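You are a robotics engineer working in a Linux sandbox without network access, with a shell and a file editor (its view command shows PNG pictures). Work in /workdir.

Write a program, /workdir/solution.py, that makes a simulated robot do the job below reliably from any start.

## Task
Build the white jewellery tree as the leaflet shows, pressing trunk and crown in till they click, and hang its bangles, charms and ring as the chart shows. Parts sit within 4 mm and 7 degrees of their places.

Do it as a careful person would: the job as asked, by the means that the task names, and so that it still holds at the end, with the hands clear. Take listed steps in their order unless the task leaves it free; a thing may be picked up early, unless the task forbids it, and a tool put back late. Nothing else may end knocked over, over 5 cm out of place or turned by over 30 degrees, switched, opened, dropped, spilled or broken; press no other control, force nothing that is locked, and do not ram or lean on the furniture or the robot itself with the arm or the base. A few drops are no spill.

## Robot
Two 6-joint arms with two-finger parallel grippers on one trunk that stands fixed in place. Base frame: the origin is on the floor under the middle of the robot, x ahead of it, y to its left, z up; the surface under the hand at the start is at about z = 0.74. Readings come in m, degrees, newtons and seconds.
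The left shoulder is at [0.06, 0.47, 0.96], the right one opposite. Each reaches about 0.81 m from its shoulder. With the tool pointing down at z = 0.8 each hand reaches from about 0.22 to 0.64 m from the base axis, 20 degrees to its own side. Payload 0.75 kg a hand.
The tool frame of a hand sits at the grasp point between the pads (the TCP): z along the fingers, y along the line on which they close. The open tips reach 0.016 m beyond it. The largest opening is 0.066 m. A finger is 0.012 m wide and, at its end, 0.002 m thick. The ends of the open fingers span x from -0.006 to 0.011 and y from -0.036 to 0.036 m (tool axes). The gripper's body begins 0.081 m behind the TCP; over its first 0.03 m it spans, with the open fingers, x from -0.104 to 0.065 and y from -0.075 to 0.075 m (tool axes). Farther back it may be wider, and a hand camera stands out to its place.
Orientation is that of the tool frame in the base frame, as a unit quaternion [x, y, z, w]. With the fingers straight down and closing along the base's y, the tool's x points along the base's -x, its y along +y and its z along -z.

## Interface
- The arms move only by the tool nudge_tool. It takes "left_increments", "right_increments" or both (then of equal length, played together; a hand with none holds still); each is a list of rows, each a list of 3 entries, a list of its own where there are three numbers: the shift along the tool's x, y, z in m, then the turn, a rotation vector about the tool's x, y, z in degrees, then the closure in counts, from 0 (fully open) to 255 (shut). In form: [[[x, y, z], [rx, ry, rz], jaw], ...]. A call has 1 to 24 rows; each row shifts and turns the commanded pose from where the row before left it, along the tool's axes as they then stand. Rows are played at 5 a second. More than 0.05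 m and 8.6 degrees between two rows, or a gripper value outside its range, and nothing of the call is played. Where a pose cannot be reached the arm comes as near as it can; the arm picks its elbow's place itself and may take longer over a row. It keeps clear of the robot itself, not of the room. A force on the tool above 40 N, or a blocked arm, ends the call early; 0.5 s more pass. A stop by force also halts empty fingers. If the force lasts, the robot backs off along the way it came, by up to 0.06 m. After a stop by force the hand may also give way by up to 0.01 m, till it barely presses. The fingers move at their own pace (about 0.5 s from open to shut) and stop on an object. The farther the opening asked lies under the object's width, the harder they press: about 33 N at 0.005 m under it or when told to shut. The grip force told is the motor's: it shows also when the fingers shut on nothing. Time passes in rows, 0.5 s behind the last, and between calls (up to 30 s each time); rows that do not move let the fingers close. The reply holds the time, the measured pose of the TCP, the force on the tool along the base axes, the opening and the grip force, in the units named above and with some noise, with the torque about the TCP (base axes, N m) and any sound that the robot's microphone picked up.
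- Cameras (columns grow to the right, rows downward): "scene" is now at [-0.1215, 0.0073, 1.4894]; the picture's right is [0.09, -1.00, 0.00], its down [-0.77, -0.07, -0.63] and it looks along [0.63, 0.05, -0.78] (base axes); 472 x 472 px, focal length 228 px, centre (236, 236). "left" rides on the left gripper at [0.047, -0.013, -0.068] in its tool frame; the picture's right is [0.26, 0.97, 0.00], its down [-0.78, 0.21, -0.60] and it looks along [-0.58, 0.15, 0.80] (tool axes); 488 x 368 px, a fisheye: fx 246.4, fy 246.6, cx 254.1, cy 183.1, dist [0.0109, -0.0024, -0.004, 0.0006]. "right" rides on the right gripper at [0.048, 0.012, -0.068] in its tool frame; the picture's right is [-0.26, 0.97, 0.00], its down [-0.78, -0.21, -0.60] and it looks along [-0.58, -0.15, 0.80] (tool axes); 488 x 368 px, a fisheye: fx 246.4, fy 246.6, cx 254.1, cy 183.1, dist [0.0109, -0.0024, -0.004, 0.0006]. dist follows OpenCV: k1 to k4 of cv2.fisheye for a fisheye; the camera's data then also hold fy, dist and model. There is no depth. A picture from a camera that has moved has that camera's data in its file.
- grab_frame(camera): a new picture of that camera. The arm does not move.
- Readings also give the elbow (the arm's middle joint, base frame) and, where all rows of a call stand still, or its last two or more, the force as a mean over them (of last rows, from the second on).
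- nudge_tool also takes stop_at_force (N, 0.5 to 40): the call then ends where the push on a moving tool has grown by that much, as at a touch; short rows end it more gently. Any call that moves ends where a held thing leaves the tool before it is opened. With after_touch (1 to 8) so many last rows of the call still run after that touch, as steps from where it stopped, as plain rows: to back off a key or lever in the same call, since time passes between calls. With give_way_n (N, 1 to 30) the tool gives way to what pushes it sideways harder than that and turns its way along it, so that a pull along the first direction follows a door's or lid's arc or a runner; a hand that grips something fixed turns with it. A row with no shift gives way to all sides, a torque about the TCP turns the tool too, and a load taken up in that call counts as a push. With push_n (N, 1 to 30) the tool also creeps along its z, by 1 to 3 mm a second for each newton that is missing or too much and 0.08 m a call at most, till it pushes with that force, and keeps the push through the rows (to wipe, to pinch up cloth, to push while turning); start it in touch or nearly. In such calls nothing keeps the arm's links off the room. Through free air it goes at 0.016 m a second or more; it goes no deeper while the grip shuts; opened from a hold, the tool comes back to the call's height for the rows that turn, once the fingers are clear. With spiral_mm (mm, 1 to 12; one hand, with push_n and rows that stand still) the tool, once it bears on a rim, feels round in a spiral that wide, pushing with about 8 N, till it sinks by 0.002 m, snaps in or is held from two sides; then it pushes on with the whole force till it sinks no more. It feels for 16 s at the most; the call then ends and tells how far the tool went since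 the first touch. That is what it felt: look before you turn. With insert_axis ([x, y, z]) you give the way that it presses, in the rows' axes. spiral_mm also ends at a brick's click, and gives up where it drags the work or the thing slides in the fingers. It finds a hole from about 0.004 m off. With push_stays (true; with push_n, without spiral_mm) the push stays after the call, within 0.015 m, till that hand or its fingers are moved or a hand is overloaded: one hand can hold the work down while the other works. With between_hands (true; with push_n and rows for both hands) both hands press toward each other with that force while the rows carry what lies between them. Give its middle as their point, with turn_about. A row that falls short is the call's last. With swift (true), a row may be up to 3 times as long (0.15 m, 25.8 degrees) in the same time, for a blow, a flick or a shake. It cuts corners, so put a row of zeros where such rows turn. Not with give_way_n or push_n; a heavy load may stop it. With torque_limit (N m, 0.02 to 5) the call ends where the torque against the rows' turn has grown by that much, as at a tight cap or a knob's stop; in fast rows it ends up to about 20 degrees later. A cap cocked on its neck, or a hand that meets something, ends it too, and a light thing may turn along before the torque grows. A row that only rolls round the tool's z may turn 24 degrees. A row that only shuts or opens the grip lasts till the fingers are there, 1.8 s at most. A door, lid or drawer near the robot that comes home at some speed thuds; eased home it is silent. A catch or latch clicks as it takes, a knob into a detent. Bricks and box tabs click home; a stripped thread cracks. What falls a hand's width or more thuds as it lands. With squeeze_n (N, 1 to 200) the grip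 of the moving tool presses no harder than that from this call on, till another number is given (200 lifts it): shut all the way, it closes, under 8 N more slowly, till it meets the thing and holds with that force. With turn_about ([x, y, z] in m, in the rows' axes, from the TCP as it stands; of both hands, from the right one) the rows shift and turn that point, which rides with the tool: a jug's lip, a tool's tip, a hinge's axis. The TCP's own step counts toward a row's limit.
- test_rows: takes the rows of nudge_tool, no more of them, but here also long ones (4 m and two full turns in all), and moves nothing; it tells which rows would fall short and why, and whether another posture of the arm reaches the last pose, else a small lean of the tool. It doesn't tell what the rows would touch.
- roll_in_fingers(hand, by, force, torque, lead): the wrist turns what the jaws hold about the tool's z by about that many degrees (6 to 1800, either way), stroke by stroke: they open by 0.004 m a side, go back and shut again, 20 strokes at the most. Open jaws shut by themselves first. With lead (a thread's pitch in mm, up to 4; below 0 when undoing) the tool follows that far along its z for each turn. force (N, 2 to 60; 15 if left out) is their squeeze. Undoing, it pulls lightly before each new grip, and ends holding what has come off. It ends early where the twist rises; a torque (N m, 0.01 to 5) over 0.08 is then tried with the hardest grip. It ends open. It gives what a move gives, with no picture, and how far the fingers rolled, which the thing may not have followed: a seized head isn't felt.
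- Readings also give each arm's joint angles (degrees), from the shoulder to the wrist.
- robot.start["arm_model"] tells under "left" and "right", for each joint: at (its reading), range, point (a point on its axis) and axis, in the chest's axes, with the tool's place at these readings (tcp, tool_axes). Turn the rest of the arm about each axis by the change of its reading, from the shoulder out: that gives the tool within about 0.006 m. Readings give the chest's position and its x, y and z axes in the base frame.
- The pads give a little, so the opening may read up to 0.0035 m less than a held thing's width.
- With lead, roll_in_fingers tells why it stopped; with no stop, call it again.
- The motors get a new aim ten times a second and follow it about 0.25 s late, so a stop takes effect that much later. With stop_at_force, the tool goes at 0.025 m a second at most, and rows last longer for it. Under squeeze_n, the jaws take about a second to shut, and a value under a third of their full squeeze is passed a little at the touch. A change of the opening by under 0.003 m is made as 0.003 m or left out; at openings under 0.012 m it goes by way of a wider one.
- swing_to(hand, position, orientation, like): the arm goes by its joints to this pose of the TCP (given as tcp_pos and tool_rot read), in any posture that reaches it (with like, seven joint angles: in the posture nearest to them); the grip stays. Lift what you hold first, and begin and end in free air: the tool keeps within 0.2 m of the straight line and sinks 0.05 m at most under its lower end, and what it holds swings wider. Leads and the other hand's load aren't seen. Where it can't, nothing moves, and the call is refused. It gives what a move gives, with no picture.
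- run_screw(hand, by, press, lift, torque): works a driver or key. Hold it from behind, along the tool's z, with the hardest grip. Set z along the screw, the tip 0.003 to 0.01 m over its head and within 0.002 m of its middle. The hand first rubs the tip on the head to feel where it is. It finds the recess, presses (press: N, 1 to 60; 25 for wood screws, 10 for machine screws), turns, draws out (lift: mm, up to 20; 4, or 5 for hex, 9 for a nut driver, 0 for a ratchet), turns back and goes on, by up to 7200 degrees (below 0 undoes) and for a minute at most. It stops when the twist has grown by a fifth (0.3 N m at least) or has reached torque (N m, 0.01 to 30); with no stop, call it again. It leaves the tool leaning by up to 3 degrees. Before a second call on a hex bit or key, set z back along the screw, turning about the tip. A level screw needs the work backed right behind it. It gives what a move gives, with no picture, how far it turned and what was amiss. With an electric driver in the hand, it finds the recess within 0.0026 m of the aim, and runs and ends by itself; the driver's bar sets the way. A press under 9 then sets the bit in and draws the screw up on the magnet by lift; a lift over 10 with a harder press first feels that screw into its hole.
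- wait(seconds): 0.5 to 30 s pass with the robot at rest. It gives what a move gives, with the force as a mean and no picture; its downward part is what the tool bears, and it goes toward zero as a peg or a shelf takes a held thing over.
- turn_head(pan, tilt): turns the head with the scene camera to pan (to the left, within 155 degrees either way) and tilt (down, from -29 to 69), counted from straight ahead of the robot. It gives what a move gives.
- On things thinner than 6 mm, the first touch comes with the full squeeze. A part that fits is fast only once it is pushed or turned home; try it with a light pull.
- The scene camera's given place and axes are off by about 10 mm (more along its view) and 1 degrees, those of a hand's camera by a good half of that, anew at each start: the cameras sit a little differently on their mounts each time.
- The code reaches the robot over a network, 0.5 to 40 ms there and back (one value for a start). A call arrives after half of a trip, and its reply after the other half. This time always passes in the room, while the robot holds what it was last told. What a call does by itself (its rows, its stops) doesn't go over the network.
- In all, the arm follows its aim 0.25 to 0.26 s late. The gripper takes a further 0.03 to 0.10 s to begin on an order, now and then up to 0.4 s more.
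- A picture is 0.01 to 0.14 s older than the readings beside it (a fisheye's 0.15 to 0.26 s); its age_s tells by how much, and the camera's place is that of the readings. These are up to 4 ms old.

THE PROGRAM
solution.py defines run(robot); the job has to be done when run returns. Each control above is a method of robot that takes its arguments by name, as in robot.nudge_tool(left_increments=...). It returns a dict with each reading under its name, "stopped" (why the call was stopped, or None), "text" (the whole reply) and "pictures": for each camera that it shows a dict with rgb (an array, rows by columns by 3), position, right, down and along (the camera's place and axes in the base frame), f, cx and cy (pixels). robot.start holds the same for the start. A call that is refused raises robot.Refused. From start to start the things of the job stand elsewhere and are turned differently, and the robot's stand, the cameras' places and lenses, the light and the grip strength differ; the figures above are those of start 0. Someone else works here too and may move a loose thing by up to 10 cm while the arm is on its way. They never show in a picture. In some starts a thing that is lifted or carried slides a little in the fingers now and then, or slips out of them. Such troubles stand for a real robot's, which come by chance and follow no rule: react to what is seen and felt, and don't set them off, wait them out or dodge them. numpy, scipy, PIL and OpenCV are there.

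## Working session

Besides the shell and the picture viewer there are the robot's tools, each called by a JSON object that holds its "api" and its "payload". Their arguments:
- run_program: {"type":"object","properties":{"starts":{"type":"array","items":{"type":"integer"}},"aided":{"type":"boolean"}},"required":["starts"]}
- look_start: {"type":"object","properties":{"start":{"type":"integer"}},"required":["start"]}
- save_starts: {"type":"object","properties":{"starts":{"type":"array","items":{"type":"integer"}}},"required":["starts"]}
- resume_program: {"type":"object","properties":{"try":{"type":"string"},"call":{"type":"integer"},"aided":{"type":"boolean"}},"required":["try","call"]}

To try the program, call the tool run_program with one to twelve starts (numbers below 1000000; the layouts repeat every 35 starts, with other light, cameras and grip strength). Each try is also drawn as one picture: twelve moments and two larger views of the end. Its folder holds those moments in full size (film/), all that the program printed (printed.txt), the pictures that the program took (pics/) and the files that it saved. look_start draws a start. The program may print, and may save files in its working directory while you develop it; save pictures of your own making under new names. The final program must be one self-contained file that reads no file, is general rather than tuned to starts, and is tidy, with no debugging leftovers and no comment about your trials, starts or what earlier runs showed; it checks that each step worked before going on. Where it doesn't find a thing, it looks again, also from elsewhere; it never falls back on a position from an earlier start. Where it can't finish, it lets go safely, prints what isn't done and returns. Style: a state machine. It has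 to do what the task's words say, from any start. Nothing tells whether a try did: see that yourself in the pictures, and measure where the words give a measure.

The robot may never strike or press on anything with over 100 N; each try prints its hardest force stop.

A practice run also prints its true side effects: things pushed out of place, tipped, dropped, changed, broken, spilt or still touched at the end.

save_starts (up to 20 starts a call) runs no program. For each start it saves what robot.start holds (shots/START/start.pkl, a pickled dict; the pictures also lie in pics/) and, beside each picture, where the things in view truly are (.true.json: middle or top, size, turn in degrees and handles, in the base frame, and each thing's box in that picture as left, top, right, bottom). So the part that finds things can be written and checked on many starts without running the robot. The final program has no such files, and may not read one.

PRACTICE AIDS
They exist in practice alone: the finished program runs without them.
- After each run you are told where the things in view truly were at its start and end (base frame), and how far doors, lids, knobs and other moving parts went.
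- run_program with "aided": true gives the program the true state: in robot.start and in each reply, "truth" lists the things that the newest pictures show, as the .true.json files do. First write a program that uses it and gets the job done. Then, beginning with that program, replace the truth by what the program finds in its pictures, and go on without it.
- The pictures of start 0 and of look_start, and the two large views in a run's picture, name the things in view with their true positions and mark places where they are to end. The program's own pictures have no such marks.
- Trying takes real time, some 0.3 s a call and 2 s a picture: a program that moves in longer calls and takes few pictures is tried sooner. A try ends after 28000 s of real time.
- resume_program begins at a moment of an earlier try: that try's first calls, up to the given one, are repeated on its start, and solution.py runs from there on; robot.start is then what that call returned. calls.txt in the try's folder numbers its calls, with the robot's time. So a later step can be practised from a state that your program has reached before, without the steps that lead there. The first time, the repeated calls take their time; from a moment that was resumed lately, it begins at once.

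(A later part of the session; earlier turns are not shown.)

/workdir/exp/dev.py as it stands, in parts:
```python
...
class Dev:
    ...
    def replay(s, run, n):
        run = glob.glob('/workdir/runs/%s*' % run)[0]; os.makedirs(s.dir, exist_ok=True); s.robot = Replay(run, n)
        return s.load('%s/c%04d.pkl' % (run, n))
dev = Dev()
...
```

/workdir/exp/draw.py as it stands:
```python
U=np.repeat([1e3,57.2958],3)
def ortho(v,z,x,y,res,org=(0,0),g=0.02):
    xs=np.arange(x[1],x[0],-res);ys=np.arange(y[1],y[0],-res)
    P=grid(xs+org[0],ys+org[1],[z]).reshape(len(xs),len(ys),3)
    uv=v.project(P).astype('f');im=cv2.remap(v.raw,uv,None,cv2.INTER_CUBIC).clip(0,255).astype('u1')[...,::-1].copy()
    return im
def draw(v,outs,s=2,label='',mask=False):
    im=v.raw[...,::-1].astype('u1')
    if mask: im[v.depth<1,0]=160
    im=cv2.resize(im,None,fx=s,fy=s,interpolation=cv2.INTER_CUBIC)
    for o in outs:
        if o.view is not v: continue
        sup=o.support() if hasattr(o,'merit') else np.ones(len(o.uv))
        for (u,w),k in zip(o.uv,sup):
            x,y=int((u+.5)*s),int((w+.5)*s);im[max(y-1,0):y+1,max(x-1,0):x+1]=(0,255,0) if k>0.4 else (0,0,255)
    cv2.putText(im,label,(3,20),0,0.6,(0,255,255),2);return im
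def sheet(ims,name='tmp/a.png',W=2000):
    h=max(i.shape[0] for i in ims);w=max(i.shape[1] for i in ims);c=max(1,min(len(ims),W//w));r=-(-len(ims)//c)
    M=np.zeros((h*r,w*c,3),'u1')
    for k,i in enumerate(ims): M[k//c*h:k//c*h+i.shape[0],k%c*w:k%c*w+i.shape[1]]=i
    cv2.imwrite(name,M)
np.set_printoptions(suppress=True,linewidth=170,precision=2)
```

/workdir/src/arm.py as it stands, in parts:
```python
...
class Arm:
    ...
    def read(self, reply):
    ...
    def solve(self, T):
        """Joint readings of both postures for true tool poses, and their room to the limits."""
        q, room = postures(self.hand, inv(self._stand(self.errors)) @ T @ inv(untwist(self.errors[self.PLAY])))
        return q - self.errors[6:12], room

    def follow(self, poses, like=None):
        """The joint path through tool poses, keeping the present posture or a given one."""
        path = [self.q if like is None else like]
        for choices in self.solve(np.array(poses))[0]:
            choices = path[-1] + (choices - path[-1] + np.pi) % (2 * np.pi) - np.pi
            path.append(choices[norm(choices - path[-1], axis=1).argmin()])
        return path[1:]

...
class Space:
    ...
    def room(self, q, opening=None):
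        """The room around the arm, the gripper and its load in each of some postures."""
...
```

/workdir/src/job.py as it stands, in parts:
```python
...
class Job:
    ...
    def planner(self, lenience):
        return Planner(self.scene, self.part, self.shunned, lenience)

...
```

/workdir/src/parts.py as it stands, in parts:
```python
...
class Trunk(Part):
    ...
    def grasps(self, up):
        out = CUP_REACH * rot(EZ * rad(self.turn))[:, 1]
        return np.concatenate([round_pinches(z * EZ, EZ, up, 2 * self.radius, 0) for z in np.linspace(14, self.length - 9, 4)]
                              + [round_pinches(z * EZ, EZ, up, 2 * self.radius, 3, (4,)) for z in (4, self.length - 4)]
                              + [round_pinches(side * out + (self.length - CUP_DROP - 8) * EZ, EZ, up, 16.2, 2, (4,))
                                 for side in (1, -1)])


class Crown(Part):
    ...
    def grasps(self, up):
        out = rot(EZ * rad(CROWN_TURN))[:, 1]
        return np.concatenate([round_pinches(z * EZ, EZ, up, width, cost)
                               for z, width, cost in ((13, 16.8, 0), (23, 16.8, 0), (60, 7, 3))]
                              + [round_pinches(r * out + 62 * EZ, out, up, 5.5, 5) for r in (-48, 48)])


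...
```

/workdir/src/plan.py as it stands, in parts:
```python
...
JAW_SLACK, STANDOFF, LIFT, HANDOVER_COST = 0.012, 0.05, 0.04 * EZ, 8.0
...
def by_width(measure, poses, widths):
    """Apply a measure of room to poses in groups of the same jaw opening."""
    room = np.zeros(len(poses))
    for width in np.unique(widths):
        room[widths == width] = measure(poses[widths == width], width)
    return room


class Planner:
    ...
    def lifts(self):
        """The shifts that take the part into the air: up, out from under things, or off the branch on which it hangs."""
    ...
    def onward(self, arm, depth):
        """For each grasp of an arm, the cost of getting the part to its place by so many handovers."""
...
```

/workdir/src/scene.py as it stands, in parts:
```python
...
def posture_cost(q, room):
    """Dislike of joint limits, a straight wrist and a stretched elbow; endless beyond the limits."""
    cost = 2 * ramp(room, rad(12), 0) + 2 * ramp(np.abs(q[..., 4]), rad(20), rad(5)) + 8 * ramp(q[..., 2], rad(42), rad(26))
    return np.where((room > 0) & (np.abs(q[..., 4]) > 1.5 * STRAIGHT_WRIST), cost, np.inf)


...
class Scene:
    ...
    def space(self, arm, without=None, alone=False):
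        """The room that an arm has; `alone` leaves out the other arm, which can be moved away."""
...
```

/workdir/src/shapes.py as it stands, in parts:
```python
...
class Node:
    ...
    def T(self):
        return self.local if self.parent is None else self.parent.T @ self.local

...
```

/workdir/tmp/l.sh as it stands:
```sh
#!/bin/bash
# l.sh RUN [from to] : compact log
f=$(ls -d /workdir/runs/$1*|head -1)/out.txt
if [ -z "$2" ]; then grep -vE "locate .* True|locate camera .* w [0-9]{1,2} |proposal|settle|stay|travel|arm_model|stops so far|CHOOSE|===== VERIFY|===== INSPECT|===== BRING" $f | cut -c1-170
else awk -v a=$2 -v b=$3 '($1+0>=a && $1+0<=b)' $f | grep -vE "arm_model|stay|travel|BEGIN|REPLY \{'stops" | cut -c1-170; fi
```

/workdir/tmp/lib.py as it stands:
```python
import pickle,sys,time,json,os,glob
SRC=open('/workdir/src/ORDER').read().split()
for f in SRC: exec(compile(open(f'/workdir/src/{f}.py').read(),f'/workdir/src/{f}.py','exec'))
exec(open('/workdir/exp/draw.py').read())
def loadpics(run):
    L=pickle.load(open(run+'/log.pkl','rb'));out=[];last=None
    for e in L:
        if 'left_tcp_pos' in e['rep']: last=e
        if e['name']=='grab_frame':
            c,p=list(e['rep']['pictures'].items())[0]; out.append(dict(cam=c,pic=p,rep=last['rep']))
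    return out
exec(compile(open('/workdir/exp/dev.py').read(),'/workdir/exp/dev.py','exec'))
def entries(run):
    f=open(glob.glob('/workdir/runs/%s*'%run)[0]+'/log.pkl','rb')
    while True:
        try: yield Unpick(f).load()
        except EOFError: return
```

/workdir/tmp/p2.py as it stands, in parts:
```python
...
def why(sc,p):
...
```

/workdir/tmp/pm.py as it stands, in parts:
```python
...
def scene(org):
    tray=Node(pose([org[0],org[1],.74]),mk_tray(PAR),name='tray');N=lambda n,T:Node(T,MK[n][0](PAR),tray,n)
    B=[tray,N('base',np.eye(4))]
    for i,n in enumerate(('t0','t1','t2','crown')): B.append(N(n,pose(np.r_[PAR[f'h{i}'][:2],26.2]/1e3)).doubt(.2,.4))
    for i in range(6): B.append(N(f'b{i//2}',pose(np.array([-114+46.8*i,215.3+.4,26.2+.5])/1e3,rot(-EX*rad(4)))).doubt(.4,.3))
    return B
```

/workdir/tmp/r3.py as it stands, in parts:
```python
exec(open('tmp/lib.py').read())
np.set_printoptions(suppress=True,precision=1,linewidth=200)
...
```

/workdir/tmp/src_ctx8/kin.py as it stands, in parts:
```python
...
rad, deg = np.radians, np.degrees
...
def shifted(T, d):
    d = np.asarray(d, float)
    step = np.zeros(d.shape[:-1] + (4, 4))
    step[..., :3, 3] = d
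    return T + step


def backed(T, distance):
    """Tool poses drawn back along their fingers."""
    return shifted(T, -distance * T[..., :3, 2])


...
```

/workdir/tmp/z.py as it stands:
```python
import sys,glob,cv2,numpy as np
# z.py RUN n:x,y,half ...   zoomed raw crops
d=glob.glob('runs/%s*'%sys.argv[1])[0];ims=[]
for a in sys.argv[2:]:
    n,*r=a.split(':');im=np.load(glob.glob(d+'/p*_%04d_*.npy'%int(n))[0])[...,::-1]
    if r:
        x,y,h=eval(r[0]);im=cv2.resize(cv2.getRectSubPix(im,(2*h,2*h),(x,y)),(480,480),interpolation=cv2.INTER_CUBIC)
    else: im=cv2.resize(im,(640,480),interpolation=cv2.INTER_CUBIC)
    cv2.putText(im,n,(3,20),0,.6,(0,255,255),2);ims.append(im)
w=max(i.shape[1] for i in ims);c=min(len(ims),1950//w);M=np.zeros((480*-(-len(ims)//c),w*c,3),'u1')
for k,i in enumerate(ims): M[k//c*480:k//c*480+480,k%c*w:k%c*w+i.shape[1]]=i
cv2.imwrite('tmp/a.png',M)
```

```bash
cd /workdir; tmp/l.sh 024_start39 60 256 | grep -v "locate camera\|settle\|vantage\|locate spur.*True  \|drawn" | cut -c1-125 | awk '/ slid /{s=$0; sub(/.*slid/,"slid",s); next} {print $0, s; s=""}' | head -70
```

```text
  67  129.1 views 18 [array([0.96, 1.  , 1.05]), array([0.99, 0.99, 1.02])] 
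  67  129.1 locate long trunk blur 2.2 share 0.16 w 379 False  [-4.75  2.58  3.99  1.65  3.9   2.65] [0.31 0.34 0.18 0.27 0.2 
  67  129.1 locate medium trunk blur 1.6 share 0.15 w 240 False  [ 0.13  1.01  0.66 -0.06 -1.48 -3.62] [0.5  0.51 0.3  0.43 0 
  67  129.1 locate short trunk blur 1.7 share 0.10 w 258 False  [-1.79  0.11 -1.75 -1.68  1.46 -2.27] [0.44 0.56 0.47 0.61 0. 
  67  129.1 locate crown blur 2.9 share 0.08 w 472 False  [-0.38 -2.82  0.51  0.7   1.09 -2.12] [0.37 0.43 0.31 0.3  0.27 0.2 
  67  129.1 locate long right bough blur 2.7 share 0.74 w 352 True  [ 0.03 -0.02  0.52 -0.08  0.24 -0.03] [0.18 0.14 0.2  0.1 
  67  129.1 locate long left bough blur 2.7 share 0.75 w 342 True  [ 0.22 -0.18  0.37 -0.07  0.28  0.05] [0.17 0.15 0.21 0.14 
  67  129.1 locate medium right bough blur 2.5 share 0.78 w 234 True  [ 0.19 -0.32  0.22  0.28  0.11  0.1 ] [0.18 0.16 0.26 0 
  67  129.1 locate medium left bough blur 2.4 share 0.75 w 190 True  [ 0.1  -0.05  0.23  0.18 -0.32  0.1 ] [0.24 0.19 0.29 0. 
  67  129.1 locate short right bough blur 2.1 share 0.80 w 181 True  [-0.2   0.06  0.15  0.41  0.02  0.23] [0.22 0.21 0.27 0. 
  67  129.1 locate short left bough blur 2.2 share 0.75 w 194 True  [-0.14 -0.16 -0.38 -0.04 -0.53  0.01] [0.21 0.22 0.29 0.3 
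  67  129.1 locate spur blur 1.0 share 0.08 w 122 False  [ 0.85 -0.96 -0.8   0.46  0.11  0.  ] [0.44 0.5  0.49 1.1  0.9  2.   
  67  129.1 locate teal bangle blur 1.2 share 0.58 w 171 True  [ 0.22 -0.6  -0.06  0.03  0.09  0.  ] [0.18 0.24 0.15 0.35 0.2 
  67  129.1 locate purple bangle blur 1.2 share 0.58 w 167 True  [ 0.33 -0.7  -0.08  0.17 -0.08 -0.  ] [0.18 0.22 0.14 0.33 0 
  67  129.1 locate yellow bangle blur 0.9 share 0.54 w 155 True  [ 0.13  0.33 -0.23  0.2  -0.16 -0.  ] [0.18 0.22 0.19 0.45 0 
  67  129.1 locate red bangle blur 1.0 share 0.52 w 179 True  [ 0.06 -0.46 -0.21  0.41 -0.28  0.  ] [0.17 0.19 0.19 0.42 0.32 
  67  129.1 locate orange bangle blur 1.1 share 0.73 w 170 True  [ 0.29  0.24 -0.29  0.65  0.12  0.  ] [0.15 0.22 0.13 0.32 0 
  67  129.1 locate blue bangle blur 0.9 share 0.54 w 160 True  [ 0.36  0.27 -0.12  0.14  0.04 -0.  ] [0.18 0.21 0.19 0.47 0.3 
  67  129.1 locate square charm blur 1.0 share 0.55 w 134 True  [ 0.17  0.13  0.    0.47 -0.16  2.17] [0.21 0.23 0.11 0.47 0. 
  67  129.1 locate heart charm blur 0.9 share 0.43 w 118 True  [-0.42  0.16 -0.13  0.15 -0.08  0.65] [0.21 0.23 0.13 0.57 0.7 
  67  129.1 locate long trunk blur 2.3 share 0.71 w 347 True  [-0.6   2.18 -0.56  0.36  2.45  1.07] [0.21 0.13 0.1  0.13 0.24 
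  67  129.1 proposal long trunk [-153.97  117.62   24.24] [ 0.78 -0.58  0.23] 0.71 
  67  129.1 locate long trunk blur 2.4 share 0.50 w 333 True  [-1.86  4.43 -0.21  1.89  2.51 -2.65] [0.27 0.19 0.12 0.19 0.28 
  67  129.1 proposal long trunk [-150.43   29.32   29.81] [-0.54  0.73 -0.42] 0.50 
  67  129.1 locate long trunk blur 2.4 share 0.43 w 364 True  [ 8.75 -1.85 -0.9   0.39 -8.47 -0.82] [0.5  0.26 0.1  0.25 0.48 
  67  129.1 proposal long trunk [-140.01 -122.73   21.05] [-0.99 -0.11 -0.06] 0.43 
  67  129.1 locate long trunk blur 2.7 share 0.21 w 267 False  [10.64  1.08 -7.57  2.94 -3.94  2.61] [0.47 0.71 0.3  0.4  0.3 
  67  129.1 proposal long trunk [-135.06 -110.21   41.63] [-0.51  0.67  0.54] 0.00 
  67  129.1 locate long trunk blur 2.1 share 0.13 w 274 False  [-4.8   9.14  0.44  5.38  3.43  9.04] [1.1  0.48 0.43 0.41 0.9 
  67  129.1 proposal long trunk [276.34 230.58   1.69] [ 0.03  1.   -0.02] 0.00 
  67  129.1 locate medium trunk blur 2.3 share 0.50 w 354 True  [ 2.71 -4.17 -1.44 -4.01 -6.32 -3.01] [0.41 0.27 0.1  0.31 0. 
  67  129.1 proposal medium trunk [-142.13 -122.82   20.62] [-0.99 -0.11 -0.03] 0.50 
  67  129.1 locate medium trunk blur 2.2 share 0.68 w 320 True  [ 11.62  -1.79   2.44  -3.   -13.2   -3.15] [0.2  0.15 0.11 0 
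  67  129.1 proposal medium trunk [-151.64   30.66   27.31] [-0.58  0.75 -0.3 ] 0.68 
  67  129.1 locate medium trunk blur 2.2 share 0.59 w 323 True  [-5.34 -2.97 -0.04 -3.88  3.28  0.14] [0.3  0.28 0.11 0.31 0. 
  67  129.1 proposal medium trunk [-152.47  116.88   25.97] [ 0.79 -0.59  0.19] 0.59 
  67  129.1 locate medium trunk blur 2.5 share 0.22 w 283 False  [-5.2   5.83 -0.15  2.04  3.2   5.66] [0.26 0.52 0.25 0.42 0 
  67  129.1 proposal medium trunk [-132.63 -115.29   50.03] [-0.52  0.8   0.3 ] 0.00 
  67  129.1 locate medium trunk blur 1.9 share 0.14 w 248 False  [-0.92  6.01  1.1   6.26  1.46  8.51] [0.49 0.84 0.45 0.95 0 
  67  129.1 proposal medium trunk [272.47 232.29   2.12] [ 0.09  1.   -0.02] 0.00 
  67  129.1 locate short trunk blur 2.2 share 0.69 w 342 True  [-2.08  1.15 -0.7  -1.33  4.82 -0.79] [0.27 0.15 0.09 0.25 0.4 
  67  129.1 proposal short trunk [-144.15 -123.02   20.32] [-0.99 -0.11 -0.01] 0.69 
  67  129.1 locate short trunk blur 2.1 share 0.55 w 298 True  [-1.51 -6.66  0.23 -7.32  3.33  0.19] [0.29 0.19 0.12 0.27 0.4 
  67  129.1 proposal short trunk [-150.3   115.89   25.18] [ 0.74 -0.59  0.32] 0.55 
  67  129.1 locate short trunk blur 2.0 share 0.57 w 312 True  [-3.84 -4.88  0.4  -4.65  3.37 -0.43] [0.25 0.18 0.12 0.29 0.4 
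  67  129.1 proposal short trunk [-152.63   32.09   27.07] [-0.6   0.75 -0.28] 0.57 
  67  129.1 locate short trunk blur 2.5 share 0.26 w 258 False  [-5.95  3.71 -6.52  2.76 -0.16  3.53] [0.28 0.5  0.24 0.35 0. 
  67  129.1 proposal short trunk [-135.22 -109.28   46.45] [-0.39  0.79  0.47] 0.00 
  67  129.1 locate short trunk blur 1.8 share 0.21 w 225 False  [ 5.96  0.55  3.34  5.02 -0.74  1.39] [0.64 0.42 0.32 0.59 0. 
  67  129.1 proposal short trunk [274.44 235.29   1.78] [ 0.06  1.   -0.03] 0.00 
  67  129.1 FOUND long trunk True 0.71 [-153.97  117.62   24.24] [ 0.78 -0.58  0.23] 
  67  129.1 FOUND short trunk True 0.69 [-144.15 -123.02   20.32] [-0.99 -0.11 -0.01] 
  67  129.1 FOUND medium trunk True 0.68 [-151.64   30.66   27.31] [-0.58  0.75 -0.3 ] 
  67  129.1 locate crown blur 2.6 share 0.66 w 541 True  [-1.79  1.82 -0.37  1.2   1.69  1.09] [0.26 0.18 0.09 0.14 0.22 0.22 
  67  129.1 proposal crown [  18.66 -407.94   13.41] [-0.97  0.22  0.08] 0.66 
  67  129.1 locate crown blur 3.0 share 0.25 w 364 False  [ 3.28 -5.46  4.67  1.51  5.27 -9.46] [0.35 0.19 0.19 0.18 0.33 0.3 
  67  129.1 proposal crown [-159.63   45.29   42.9 ] [-0.35  0.91 -0.23] 0.00 
  67  129.1 locate crown blur 3.2 share 0.26 w 318 False  [ 5.87 12.39  3.25  8.75 -9.68  2.79] [0.24 0.33 0.25 0.24 0.19 0.2 
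  67  129.1 proposal crown [-148.67   59.53   62.16] [-0.11  0.95  0.28] 0.00 
  67  129.1 locate crown blur 3.0 share 0.23 w 441 False  [  8.43 -16.46   4.1  -12.04  -9.55  -1.73] [0.31 0.33 0.17 0.26 0. 
  67  129.1 proposal crown [-142.97  120.95   48.57] [ 0.79 -0.54  0.31] 0.00 
  67  129.1 locate crown blur 2.5 share 0.20 w 421 False  [-5.59  8.91 -0.77  4.46  1.97 -2.13] [0.57 0.91 0.32 0.59 0.41 0.5 
  67  129.1 proposal crown [260.08 231.25   2.03] [-0.98  0.2   0.02] 0.00 
  67  129.1 FOUND crown True 0.66 [  18.66 -407.94   13.41] [-0.97  0.22  0.08] 
  67  129.1 proposal spur [151.14 -55.88  38.71] [0.   0.01 1.  ] 0.69 
  67  129.1 proposal spur [-133.43 -119.14   40.3 ] [0.12 0.06 0.99] 0.35 
  67  129.1 locate spur blur 2.1 share 0.31 w 145 False  [-0.81 -2.22  2.35 -9.81 -3.35 -5.91] [0.19 0.26 0.31 0.76 0.58 3.07 
  67  129.1 proposal spur [-146.77   75.19   60.8 ] [ 0.26 -0.85 -0.46] 0.00 
  67  129.1 locate spur blur 1.4 share 0.26 w 119 False  [-2.   -3.32  3.61 -2.14  3.35 -0.31] [0.36 0.87 0.53 1.86 0.78 3.92 
  67  129.1 proposal spur [297.55 225.15   2.76] [-0.98  0.15 -0.09] 0.00 
```

```bash
cd /workdir; cat > tmp/k.sh <<'E'
#!/bin/bash
# k.sh RUN from to : terse log (no locate/settle)
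/workdir/tmp/l.sh $1 $2 $3 | grep -v "locate \|settle\|vantage\|drawn\|proposal" | sed 's/ wall.*//; s/  */ /g' | awk '{$2=""} / slid /{s=$0; sub(/.*slid/,"slid",s); next} {print $0, s; s=""}' | cut -c1-125
E
chmod +x tmp/k.sh; tmp/k.sh 024_start39 68 178 | head -36
```

```text
74  ===== PICK spur 
74  plan right (4.0, 0) [-105. -205. 26.2] 
80  grip right 0.0116 0.0125 33.4 [ 1.03 -0.79 28.25] 
80  ===== DRAW spur 
86  rose [-0.64 0.34 39.37] [8.5, 2.9, -3.0] 
86  ===== INSPECT spur 
93  place cost 0.5 slid [-0.07 -0.31 -0.36 -0.66 -0.77 0.91]
93  ===== BRING spur 
97  ===== INSERT spur 
99  at [-0.73 -0.72 22.73] tilt 1.5 -1.9 0.0 slid [ 0.14 0.07 -0.27 1.17 0.05 0.59]
102  at [ 0.02 -0.99 18.88] tilt 0.7 2.9 0.0 slid [ 0.22 0.02 -0.38 0.93 0.35 0.62]
105  at [ 0.01 -1.19 17.13] tilt 0.6 3.9 0.0 slid [ 0.2 0.04 -0.34 0.72 0.36 0.44]
108  at [ 0.47 -0.82 15.26] tilt 1.1 4.3 0.0 slid [ 0.16 0.05 -0.33 0.71 0.16 0.38]
111  at [-0.01 1.57 15.03] tilt 1.2 6.0 0.0 slid [ 0.28 0.2 -0.7 1.22 1.59 0.25]
114  at [-0.57 1.21 14.6 ] tilt 2.7 9.4 0.0 slid [ 0.22 0.08 -0.16 0.72 3.48 0.16]
117  at [-0.54 1.04 14.41] tilt 0.8 5.9 0.0 slid [ 0.23 -0.02 -0.27 0.7 3.89 0.36]
120  at [-0.45 1.15 14.41] tilt 0.2 7.6 0.0 slid [ 0.25 -0.03 -0.41 1.04 3.88 0.53]
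123  at [-0.17 1.16 14.37] tilt 3.1 6.3 0.0 slid [ 0.19 0.18 -0.57 1.51 3.04 0.13]
129  at [-0.07 0.94 18.32] tilt 2.1 -7.4 0.0 slid [ 0.24 -0.03 -0.79 2. 2.39 0.94]
132  at [-0.58 -0.69 15.92] tilt 0.6 -7.7 0.0 slid [ 0.26 -0.01 -0.64 1.4 2.66 0.56]
135  at [-0.64 -0.34 16.53] tilt 0.9 4.3 1.0 slid [ 0.28 0.02 -0.78 1.06 2.72 0.43]
138  at [ 0.08 2.02 15.04] tilt 1.6 5.7 0.0 slid [ 0.23 -0.05 -0.23 1.34 4.61 0.53]
145  at [-0.76 -0.68 16.65] tilt 0.3 4.9 0.0 slid [ 0.29 0.02 -0.52 1.53 4.53 0.56]
148  at [-0.53 -0.3 14.4 ] tilt 0.6 5.2 0.0 slid [ 0.28 0.06 -0.54 1.61 4.66 0.57]
151  at [-0.47 -0. 14.48] tilt 0.7 8.0 0.0 slid [ 0.26 0.18 -0.52 1.51 5.53 0.11]
154  at [-0.5 -0.19 14.42] tilt 0.8 7.6 0.0 slid [ 0.38 0.08 -0.46 1.28 7.04 0.41]
157  at [-0.62 -0.33 14.37] tilt 2.2 8.9 0.0 slid [ 0.36 0.14 -0.12 1.46 9.41 0.5 ]
160  at [-0.36 -0.48 14.38] tilt 2.2 5.3 0.0 slid [ 0.3 0.17 -0.06 1.44 9.81 0.29]
163  at [-0.29 -0.25 14.45] tilt 2.6 7.0 0.0 slid [ 0.37 0.17 -0.16 1.69 10.51 0.37]
166  at [-0.32 -0.7 14.14] tilt 5.1 8.1 0.0 slid [0.31 0.13 0.04 1.82 9.98 0.26]
171  at [-0.75 -1.31 17.37] tilt 0.3 -7.2 0.0 slid [ 0.44 0.19 -0.14 1.66 10.21 0.16]
174  at [-0.7 1.2 17.68] tilt 1.5 4.0 0.0 slid [ 0.36 0.18 -0.22 2.16 10.19 0.48]
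177  at [-0.63 0.07 15.51] tilt 0.8 4.4 0.0 slid [ 0.41 0.19 -0.19 1.82 10.23 0.05]
177  SETBACK INSERT the spur does not go in 
177  ===== RECOVER spur 
```

```bash
cd /workdir; export OMP_NUM_THREADS=1 OPENBLAS_NUM_THREADS=1; for f in runs/0[12]*/out.txt; do awk -v f=$f '/===== PICK/{p=$5" "$6} / plan /{ if ($NF!="home") {on=1; pl=$0} else on=0} on&&/SETBACK|VERIFY .* (True|False)/{print substr(f,6,11), p, substr(pl,13,60), "=>", $3,$4,$5,$6,$7; on=0}' $f; done | sed 's/  */ /g'; python3 tmp/z.py 024_start39 98 99 150 151
```

```text
020_start24 long trunk plan right (np.float64(2.4438902268509213), 0) => VERIFY long trunk True True
020_start24 medium trunk plan right (np.float64(7.858388909454398), 0) => VERIFY medium trunk True True
020_start24 short trunk plan right (np.float64(1.6954410004317106), 0) => VERIFY short trunk True True
020_start24 crown wall plan right (np.float64(5.371674462127851), 0) => VERIFY crown True True [
020_start24 long right plan right (np.float64(26.488540392559138), 2) => SETBACK HAND_OVER stopped in row
020_start28 long trunk plan left (np.float64(10.167088938671466), 1) => SETBACK HAND_OVER the long trunk
020_start28 medium trunk plan right (np.float64(3.4996224255100317), 0) => SETBACK INSERT the medium trunk
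020_start28 short trunk plan right (np.float64(3.1985444658593787), 0) => VERIFY short trunk True True
020_start28 crown wall plan right (np.float64(5.476714814885906), 0) => VERIFY crown True True [
020_start28 long right plan right (np.float64(27.953667928250425), 2) => SETBACK PICK the fingers have
020_start28 long right plan right (np.float64(26.182803652715446), 2) => SETBACK PICK the long right
020_start28 long right plan left (np.float64(19.456570325705208), 1) => SETBACK PICK the fingers have
020_start28 long right plan right (np.float64(29.959221815693837), 2) => SETBACK PICK the fingers have
020_start28 long right plan right (np.float64(30.56597560433964), 2) => VERIFY long right bough True
020_start28 long left plan left (np.float64(6.612185664921158), 0) => SETBACK PICK the long left
020_start28 long left plan left (np.float64(8.571502942509468), 0) => VERIFY long left bough True
020_start28 medium right plan left (np.float64(19.260772656513492), 1) => VERIFY medium right bough True
020_start28 medium left plan left (np.float64(6.937354524773001), 0) => SETBACK INSERT the medium left
020_start28 short right plan left (np.float64(22.966537904530398), 1) => VERIFY short right bough True
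020_start28 short left plan left (np.float64(7.341203330636751), 0) => SETBACK PICK the short left
020_start28 short left plan left (np.float64(10.258936822374233), 0) => VERIFY short left bough True
020_start28 spur wall plan left (np.float64(5.730922311504511), 0) => VERIFY spur True True [-0.68
022_start38 spur wall plan left (5.5, 0) [-115. 130. 26.2] => VERIFY spur True True [-0.37
022_start45 spur wall plan right (1.8, 0) [-115. 20. 26.2] => VERIFY spur True True [-0.1
022_start45 green ring plan right (2.5, 0) [-130. -150. 15.6] => VERIFY green ring True True
023_start35 green ring plan right (2.6, 0) [-130. -150. 15.6] => VERIFY green ring True True
023_start37 spur wall plan right (1.8, 0) [-115. 20. 26.2] => VERIFY spur True True [
023_start37 green ring plan right (2.5, 0) [-130. -150. 15.6] => VERIFY green ring True True
023_start40 green ring plan right (6.8, 0) [-130. -150. 15.6] => VERIFY green ring True True
023_start40 spur wall plan left (1.4, 0) [-115. 20. 26.2] => VERIFY spur True True [-0.46
023_start40 short right plan right (14.7, 1) [ 73.4 215.8 27.6] => VERIFY short right bough True
023_start44 spur wall plan left (1.7, 0) [-115. 20. 26.2] => VERIFY spur True True [
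023_start47 spur wall plan left (2.3, 0) [-115. 20. 26.2] => VERIFY spur True True [0.7
023_start49 green ring plan right (2.5, 0) [-130. -150. 15.6] => SETBACK PICK the green ring
023_start49 green ring plan right (3.5, 0) [-130. -150. 15.6] => VERIFY green ring True True
023_start49 spur wall plan left (1.5, 0) [-115. 20. 26.2] => VERIFY spur True True [
023_start57 spur wall plan right (5.9, 0) [-115. -85. 26.2] => VERIFY spur True True [-0.44
024_start36 spur wall plan left (3.3, 0) [-115. 20. 26.2] => VERIFY spur True True [0.78
024_start39 spur wall plan right (4.0, 0) [-105. -205. 26.2] => SETBACK INSERT the spur does
024_start39 green ring plan right (2.8, 0) [-130. -150. 15.6] => VERIFY green ring True True
024_start39 spur wall plan right (5.9, 0) [-115. 20. 26.2] => VERIFY spur True True [-1.12
024_start43 spur wall plan left (1.2, 0) [-115. 20. 26.2] => VERIFY spur True True [
024_start48 green ring plan right (3.7, 0) [-130. -150. 15.6] => VERIFY green ring True True
024_start55 spur wall plan left (1.6, 0) [-115. 20. 26.2] => VERIFY spur True True [
```

View /workdir/tmp/a.png

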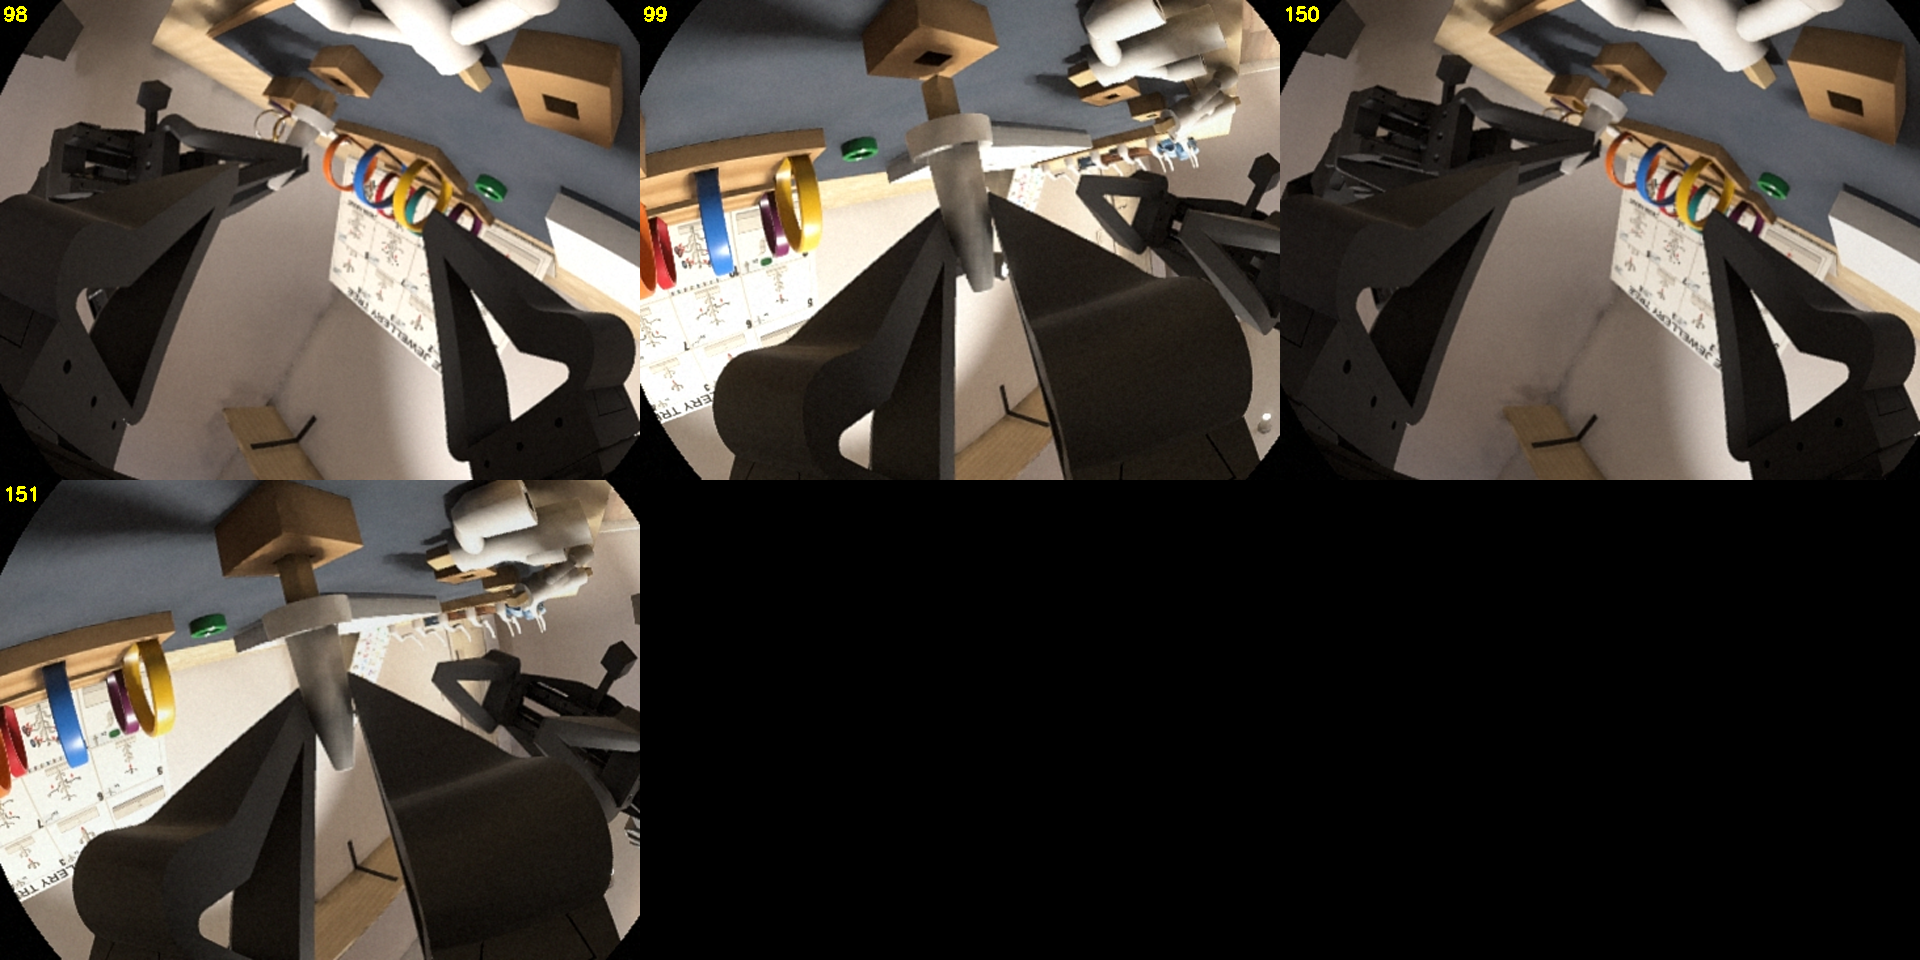

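```bash
cd /workdir; tmp/k.sh 024_start39 178 310 | grep -v " at " | head -40; echo ...; tmp/k.sh 024_start39 1340 1900 | grep -E "spur|plan|SETBACK" | head -24; cat tmp/p2.py
```

```text
180  ===== INSPECT spur 
188  place cost 0.9 slid [ 1.3 3.32 -2.32 -71.21 7.53 -34.44]
188  ===== BRING spur 
192  ===== INSERT spur 
231  SETBACK INSERT the spur has turned too far in the fingers slid [ 0.05 0.13 0.3 -0.03 8. -0.49]
231  ===== RECOVER spur 
238  rose [-2.21 -2.99 10.61] [-0.5, 0.5, -1.8] 
238  ===== INSPECT spur 
244  place cost inf slid [ 0.31 0.35 0.7 -5.02 6.45 -2.14]
244  ===== HAND_OVER spur 
244  ===== SET_DOWN spur 
254  SETBACK SET_DOWN the spur had to be put down 
254  ===== RECOVER spur 
265  REBASE [508.4 41.42 740. -0. -0. 0. ] 
265  REBASE [55.29 0.2 32.54 0.04 -0.07 0.03] 
265  ===== FIND spur 
287  FOUND spur True 0.77 [ -77.91 -220.58 20.66] [-0.34 -0.92 -0.2 ] 
296  ===== PICK spur 
296  SETBACK PICK no hand can take the spur 
296  ===== RECOVER spur 
296  ===== FIND spur 
305  ===== PICK spur 
305  SETBACK PICK no hand can take the spur 
305  ===== RECOVER spur 
305  ===== CHOOSE spur 
305  ===== FIND long trunk 
...
1343  plan right (9.1, 1) home 
1392  plan right (0.6, 0) home 
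1437  plan right (12.3, 1) home 
1507  plan right (1.7, 0) home 
1552  plan right (3.8, 0) home 
1598  plan right (0.6, 0) home 
1635  plan right (13.5, 1) home 
1714  plan right (10.6, 1) home 
1790  ===== FIND spur 
1797  ===== PICK spur 
1797  SETBACK PICK no hand can take the spur 
1797  ===== RECOVER spur 
1812  ===== FIND spur 
1818  ===== PICK spur 
1818  plan right (5.9, 0) [-115. 20. 26.2] 
1831  ===== DRAW spur 
1833  ===== INSPECT spur 
1839  ===== BRING spur 
1845  ===== INSERT spur 
1862  ===== RELEASE spur 
1867  ===== VERIFY spur 
1869  VERIFY spur True True [-1.12 -1.05 0.53] [-1.15 -1.09 0.53 0.16 -0.12 0. ] 
1869  ===== CHOOSE spur 
exec(open('/workdir/tmp/lay.py').read())
def why(sc,p):
    P=Planner(sc,p);s=''
    for a in sc.arms:
        tools=p.T@P.grasps['T'];q,room=a.solve(tools)
        if not (room>0).any(): continue
        c=posture_cost(q,room);ok=np.isfinite(c).any(1);sp=sc.space(a,p,alone=True)
        qq=q[np.arange(len(q)),c.argmin(1)][ok];r=by_width(sp.room,qq,P.grasps['width'][ok]+JAW_SLACK) if ok.any() else np.zeros(1)
        pk=P.picking(a)[0]
        s+=' %s n%d reach %d bent %d free %d (best %.1f) pick %d %.1f'%(a.hand[0],len(q),(room>0).any(1).sum(),ok.sum(),(r>.0008).sum(),r.max()*1e3,np.isfinite(pk).sum(),pk.min())
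    return s
if __name__=='__main__' and len(sys.argv)>1:
  for arg in sys.argv[1:]:
    n,k,stage=map(int,arg.split(':'));sc=layout(n)
    for p in sc.parts[:stage]:
        if p is not sc.parts[k]: put(p)
    print(arg,why(sc,sc.parts[k]),flush=True)
```

```bash
cd /workdir; export OMP_NUM_THREADS=1 OPENBLAS_NUM_THREADS=1; cat > tmp/w1.py <<'E'
import sys;A=sys.argv[1:];sys.argv=sys.argv[:1]
exec(open('tmp/p2.py').read())
np.set_printoptions(suppress=True,precision=2,linewidth=200)
for a in A:
    r,n=a.split(':');job=dev.replay(r,int(n));p=job.part
    print(a,p.name,(p.middle-job.scene.tray.T[:3,3])*1e3,p.T[:3,2],why(job.scene,p))
    P=job.planner(0.001);print('  onward',[(a.hand,d,round(P.onward(a,d).min(),1)) for a in job.scene.arms for d in (0,1)])
E
python3 tmp/w1.py 024_start42:66 024_start42:209 024_start39:296 024_start39:1797; grep -E "FOUND|REBASE" runs/024_start42/out.txt | head -7| cut -c1-110; ls runs/024_start42/ | grep -E "^v006[0-6]"; python3 tmp/z.py 024_start42 $(ls runs/024_start42/ | grep -E "^v00(59|6[0-6])_camera" | cut -c2-5 | sed 's/^0*//' | head -3)
```

```text
024_start42:66 long trunk [157.39 237.95  24.75] [ 0.47  0.84 -0.27]  l n2918 reach 442 bent 440 free 15 (best 4.4) pick 0 inf
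  onward [('left', 0, np.float64(1.1)), ('left', 1, np.float64(9.4)), ('right', 0, np.float64(1.3)), ('right', 1, np.float64(9.1))]
024_start42:209 long trunk [157.56 238.08  24.74] [ 0.47  0.84 -0.27]  l n2920 reach 440 bent 438 free 15 (best 4.3) pick 0 inf
  onward [('left', 0, np.float64(1.1)), ('left', 1, np.float64(9.1)), ('right', 0, np.float64(1.1)), ('right', 1, np.float64(9.1))]
024_start39:296 spur [ -77.83 -220.7    20.63] [-0.34 -0.92 -0.21]  l n3624 reach 34 bent 32 free 0 (best -4.5) pick 0 inf r n3624 reach 1523 bent 1503 free 16 (best 2.1) pick 16 2.7
  onward [('left', 0, np.float64(0.8)), ('left', 1, np.float64(inf)), ('right', 0, np.float64(0.7)), ('right', 1, np.float64(inf))]
024_start39:1797 spur [ -77.63 -220.8    20.81] [-0.34 -0.92 -0.21]  l n3624 reach 35 bent 33 free 0 (best -4.4) pick 0 inf r n3624 reach 1520 bent 1500 free 17 (best 2.5) pick 17 2.4
  onward [('left', 0, np.float64(0.5)), ('left', 1, np.float64(inf)), ('right', 0, np.float64(0.8)), ('right', 1, np.float64(inf))]
  59  123.4 FOUND medium trunk True 0.71 [-156.2    13.23   25.56] [ 0.89 -0.16  0.43]
  59  123.4 FOUND long trunk True 0.70 [157.53 237.94  24.93] [ 0.47  0.84 -0.27]
  59  123.4 FOUND crown True 0.68 [-166.25 -222.93   23.39] [-0.97 -0.03 -0.26]
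  59  123.4 FOUND spur True 0.68 [-54.87 -69.97  38.4 ] [-0.    0.02  1.  ]
  59  123.4 FOUND green ring True 0.63 [-182.59  -76.49    4.6 ] [ 0.01 -0.07  1.  ]
  76  174.5 REBASE [511.17   4.54 740.    -0.    -0.    -0.  ]
  76  174.5 REBASE [55.2   0.08 32.63 -0.    0.    0.04]
v0062_camera.jpg
v0064_camera.jpg
v0066_camera.jpg
v0066_long_trunk.jpg
```

View /workdir/tmp/a.png

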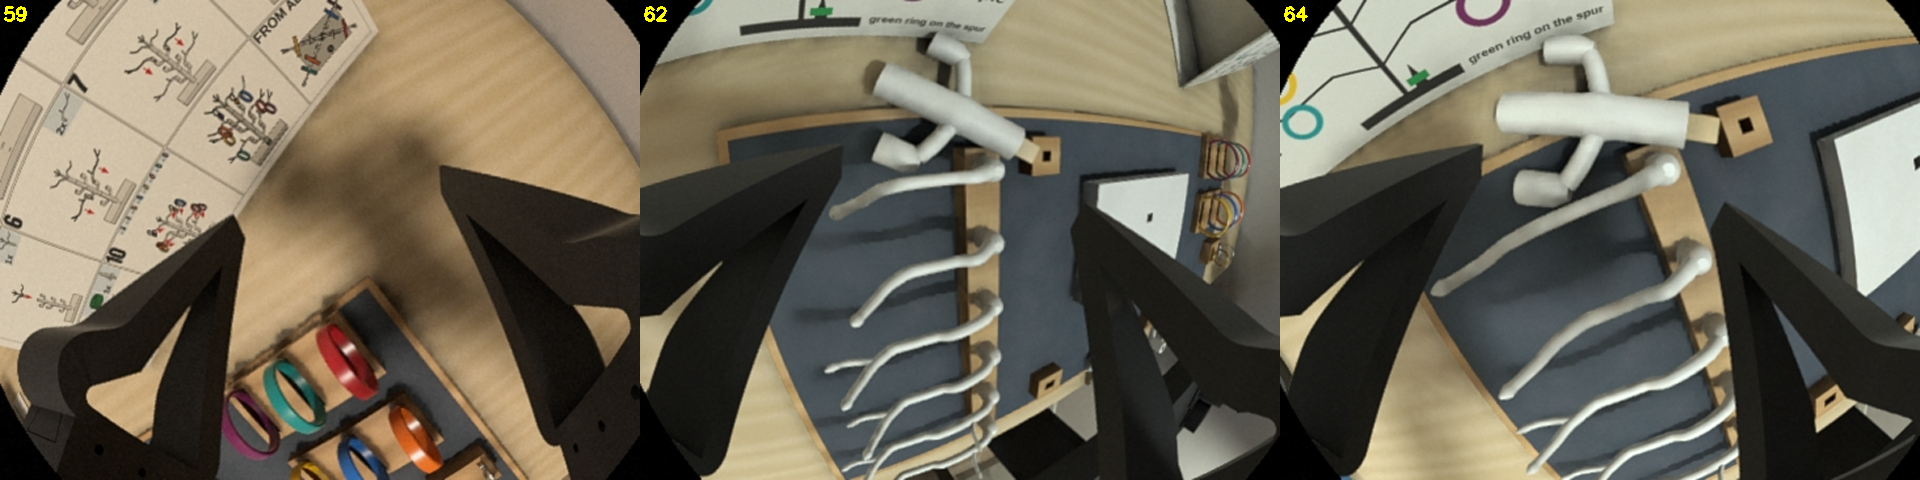

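```bash
cd /workdir; export OMP_NUM_THREADS=1 OPENBLAS_NUM_THREADS=1; cat > tmp/w2.py <<'E'
exec(open('tmp/lib.py').read())
np.set_printoptions(suppress=True,precision=1,linewidth=200)
r,n,h=sys.argv[1].split(':');job=dev.replay(r,int(n));p=job.part;sc=job.scene;a=sc.arms[int(h)]
P=job.planner(0.001);L=P.lifts();print(np.array(L)*1e3)
tools=p.T@P.grasps['T'];q,room=a.solve(tools);c=posture_cost(q,room);ok=np.flatnonzero(np.isfinite(c).any(1));sp=sc.space(a,p,alone=True)
qq=q[np.arange(len(q)),c.argmin(1)][ok];r=by_width(sp.room,qq,P.grasps['width'][ok]+JAW_SLACK)
for k in np.argsort(-r)[:8]:
    T=tools[ok[k]];w=P.grasps['width'][ok[k]]
    S=[shifted(T,s) for s in [0*LIFT]+L]+[backed(T,b) for b in np.linspace(0,STANDOFF,4)]
    Q=np.array([a.follow([s],qq[k])[0] for s in S])
    print(T[:3,2],deg(qq[k]).round(),np.array([sp.room(x[None],w+JAW_SLACK*(i>len(L)))[0] for i,x in enumerate(Q)])*1e3,deg(a.solve(np.array(S))[1].max(1)).round())
E
python3 tmp/w2.py 024_start42:66:0
```

```text
[[ 0.  0. 40.]]
[ 0.1 -0.5 -0.9] [10. 59. 54. 31. 59. 57.] [-0.7 -1.8  4.4  4.6  2.9  1.2] [11. 15. 11. 14. 16. 18.]
[ 0.1 -0.5 -0.9] [10. 58. 55. 30. 59. 57.] [-0.7 -3.2  4.3  4.6  2.9  1.2] [11. 15. 11. 14. 16. 18.]
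[ 0.1 -0.5 -0.9] [10. 59. 54. 32. 59. 56.] [-0.4 -3.6  4.1  4.5  3.2  1.5] [11. 15. 11. 13. 15. 18.]
[ 0.1 -0.6 -0.8] [ 8. 63. 48. 37. 66. 54.] [-1.  -6.2  4.   4.2  2.5  0.9] [ 7. 11.  7.  9. 11. 13.]
[ 0.  -0.6 -0.8] [   8.   64.   47.   39.   68. -127.] [-1.1 -4.7  3.8  4.1  2.4  1. ] [ 6. 10.  6.  8. 10. 12.]
[ 0.1 -0.5 -0.9] [  10.   59.   53.   31.   61. -122.] [-1.6 -1.2  3.8  3.7  2.   0.3] [10. 14. 10. 13. 15. 17.]
[ 0.1 -0.5 -0.9] [10. 60. 51. 30. 62. 58.] [-2.2 -4.6  3.8  3.2  1.5 -0.2] [ 9. 13.  9. 12. 14. 16.]
[ 0.1 -0.4 -0.9] [  12.   58.   54.   26.   58. -118.] [-2.2  0.8  3.8  3.2  1.5 -0.2] [12. 16. 12. 14. 17. 19.]
```

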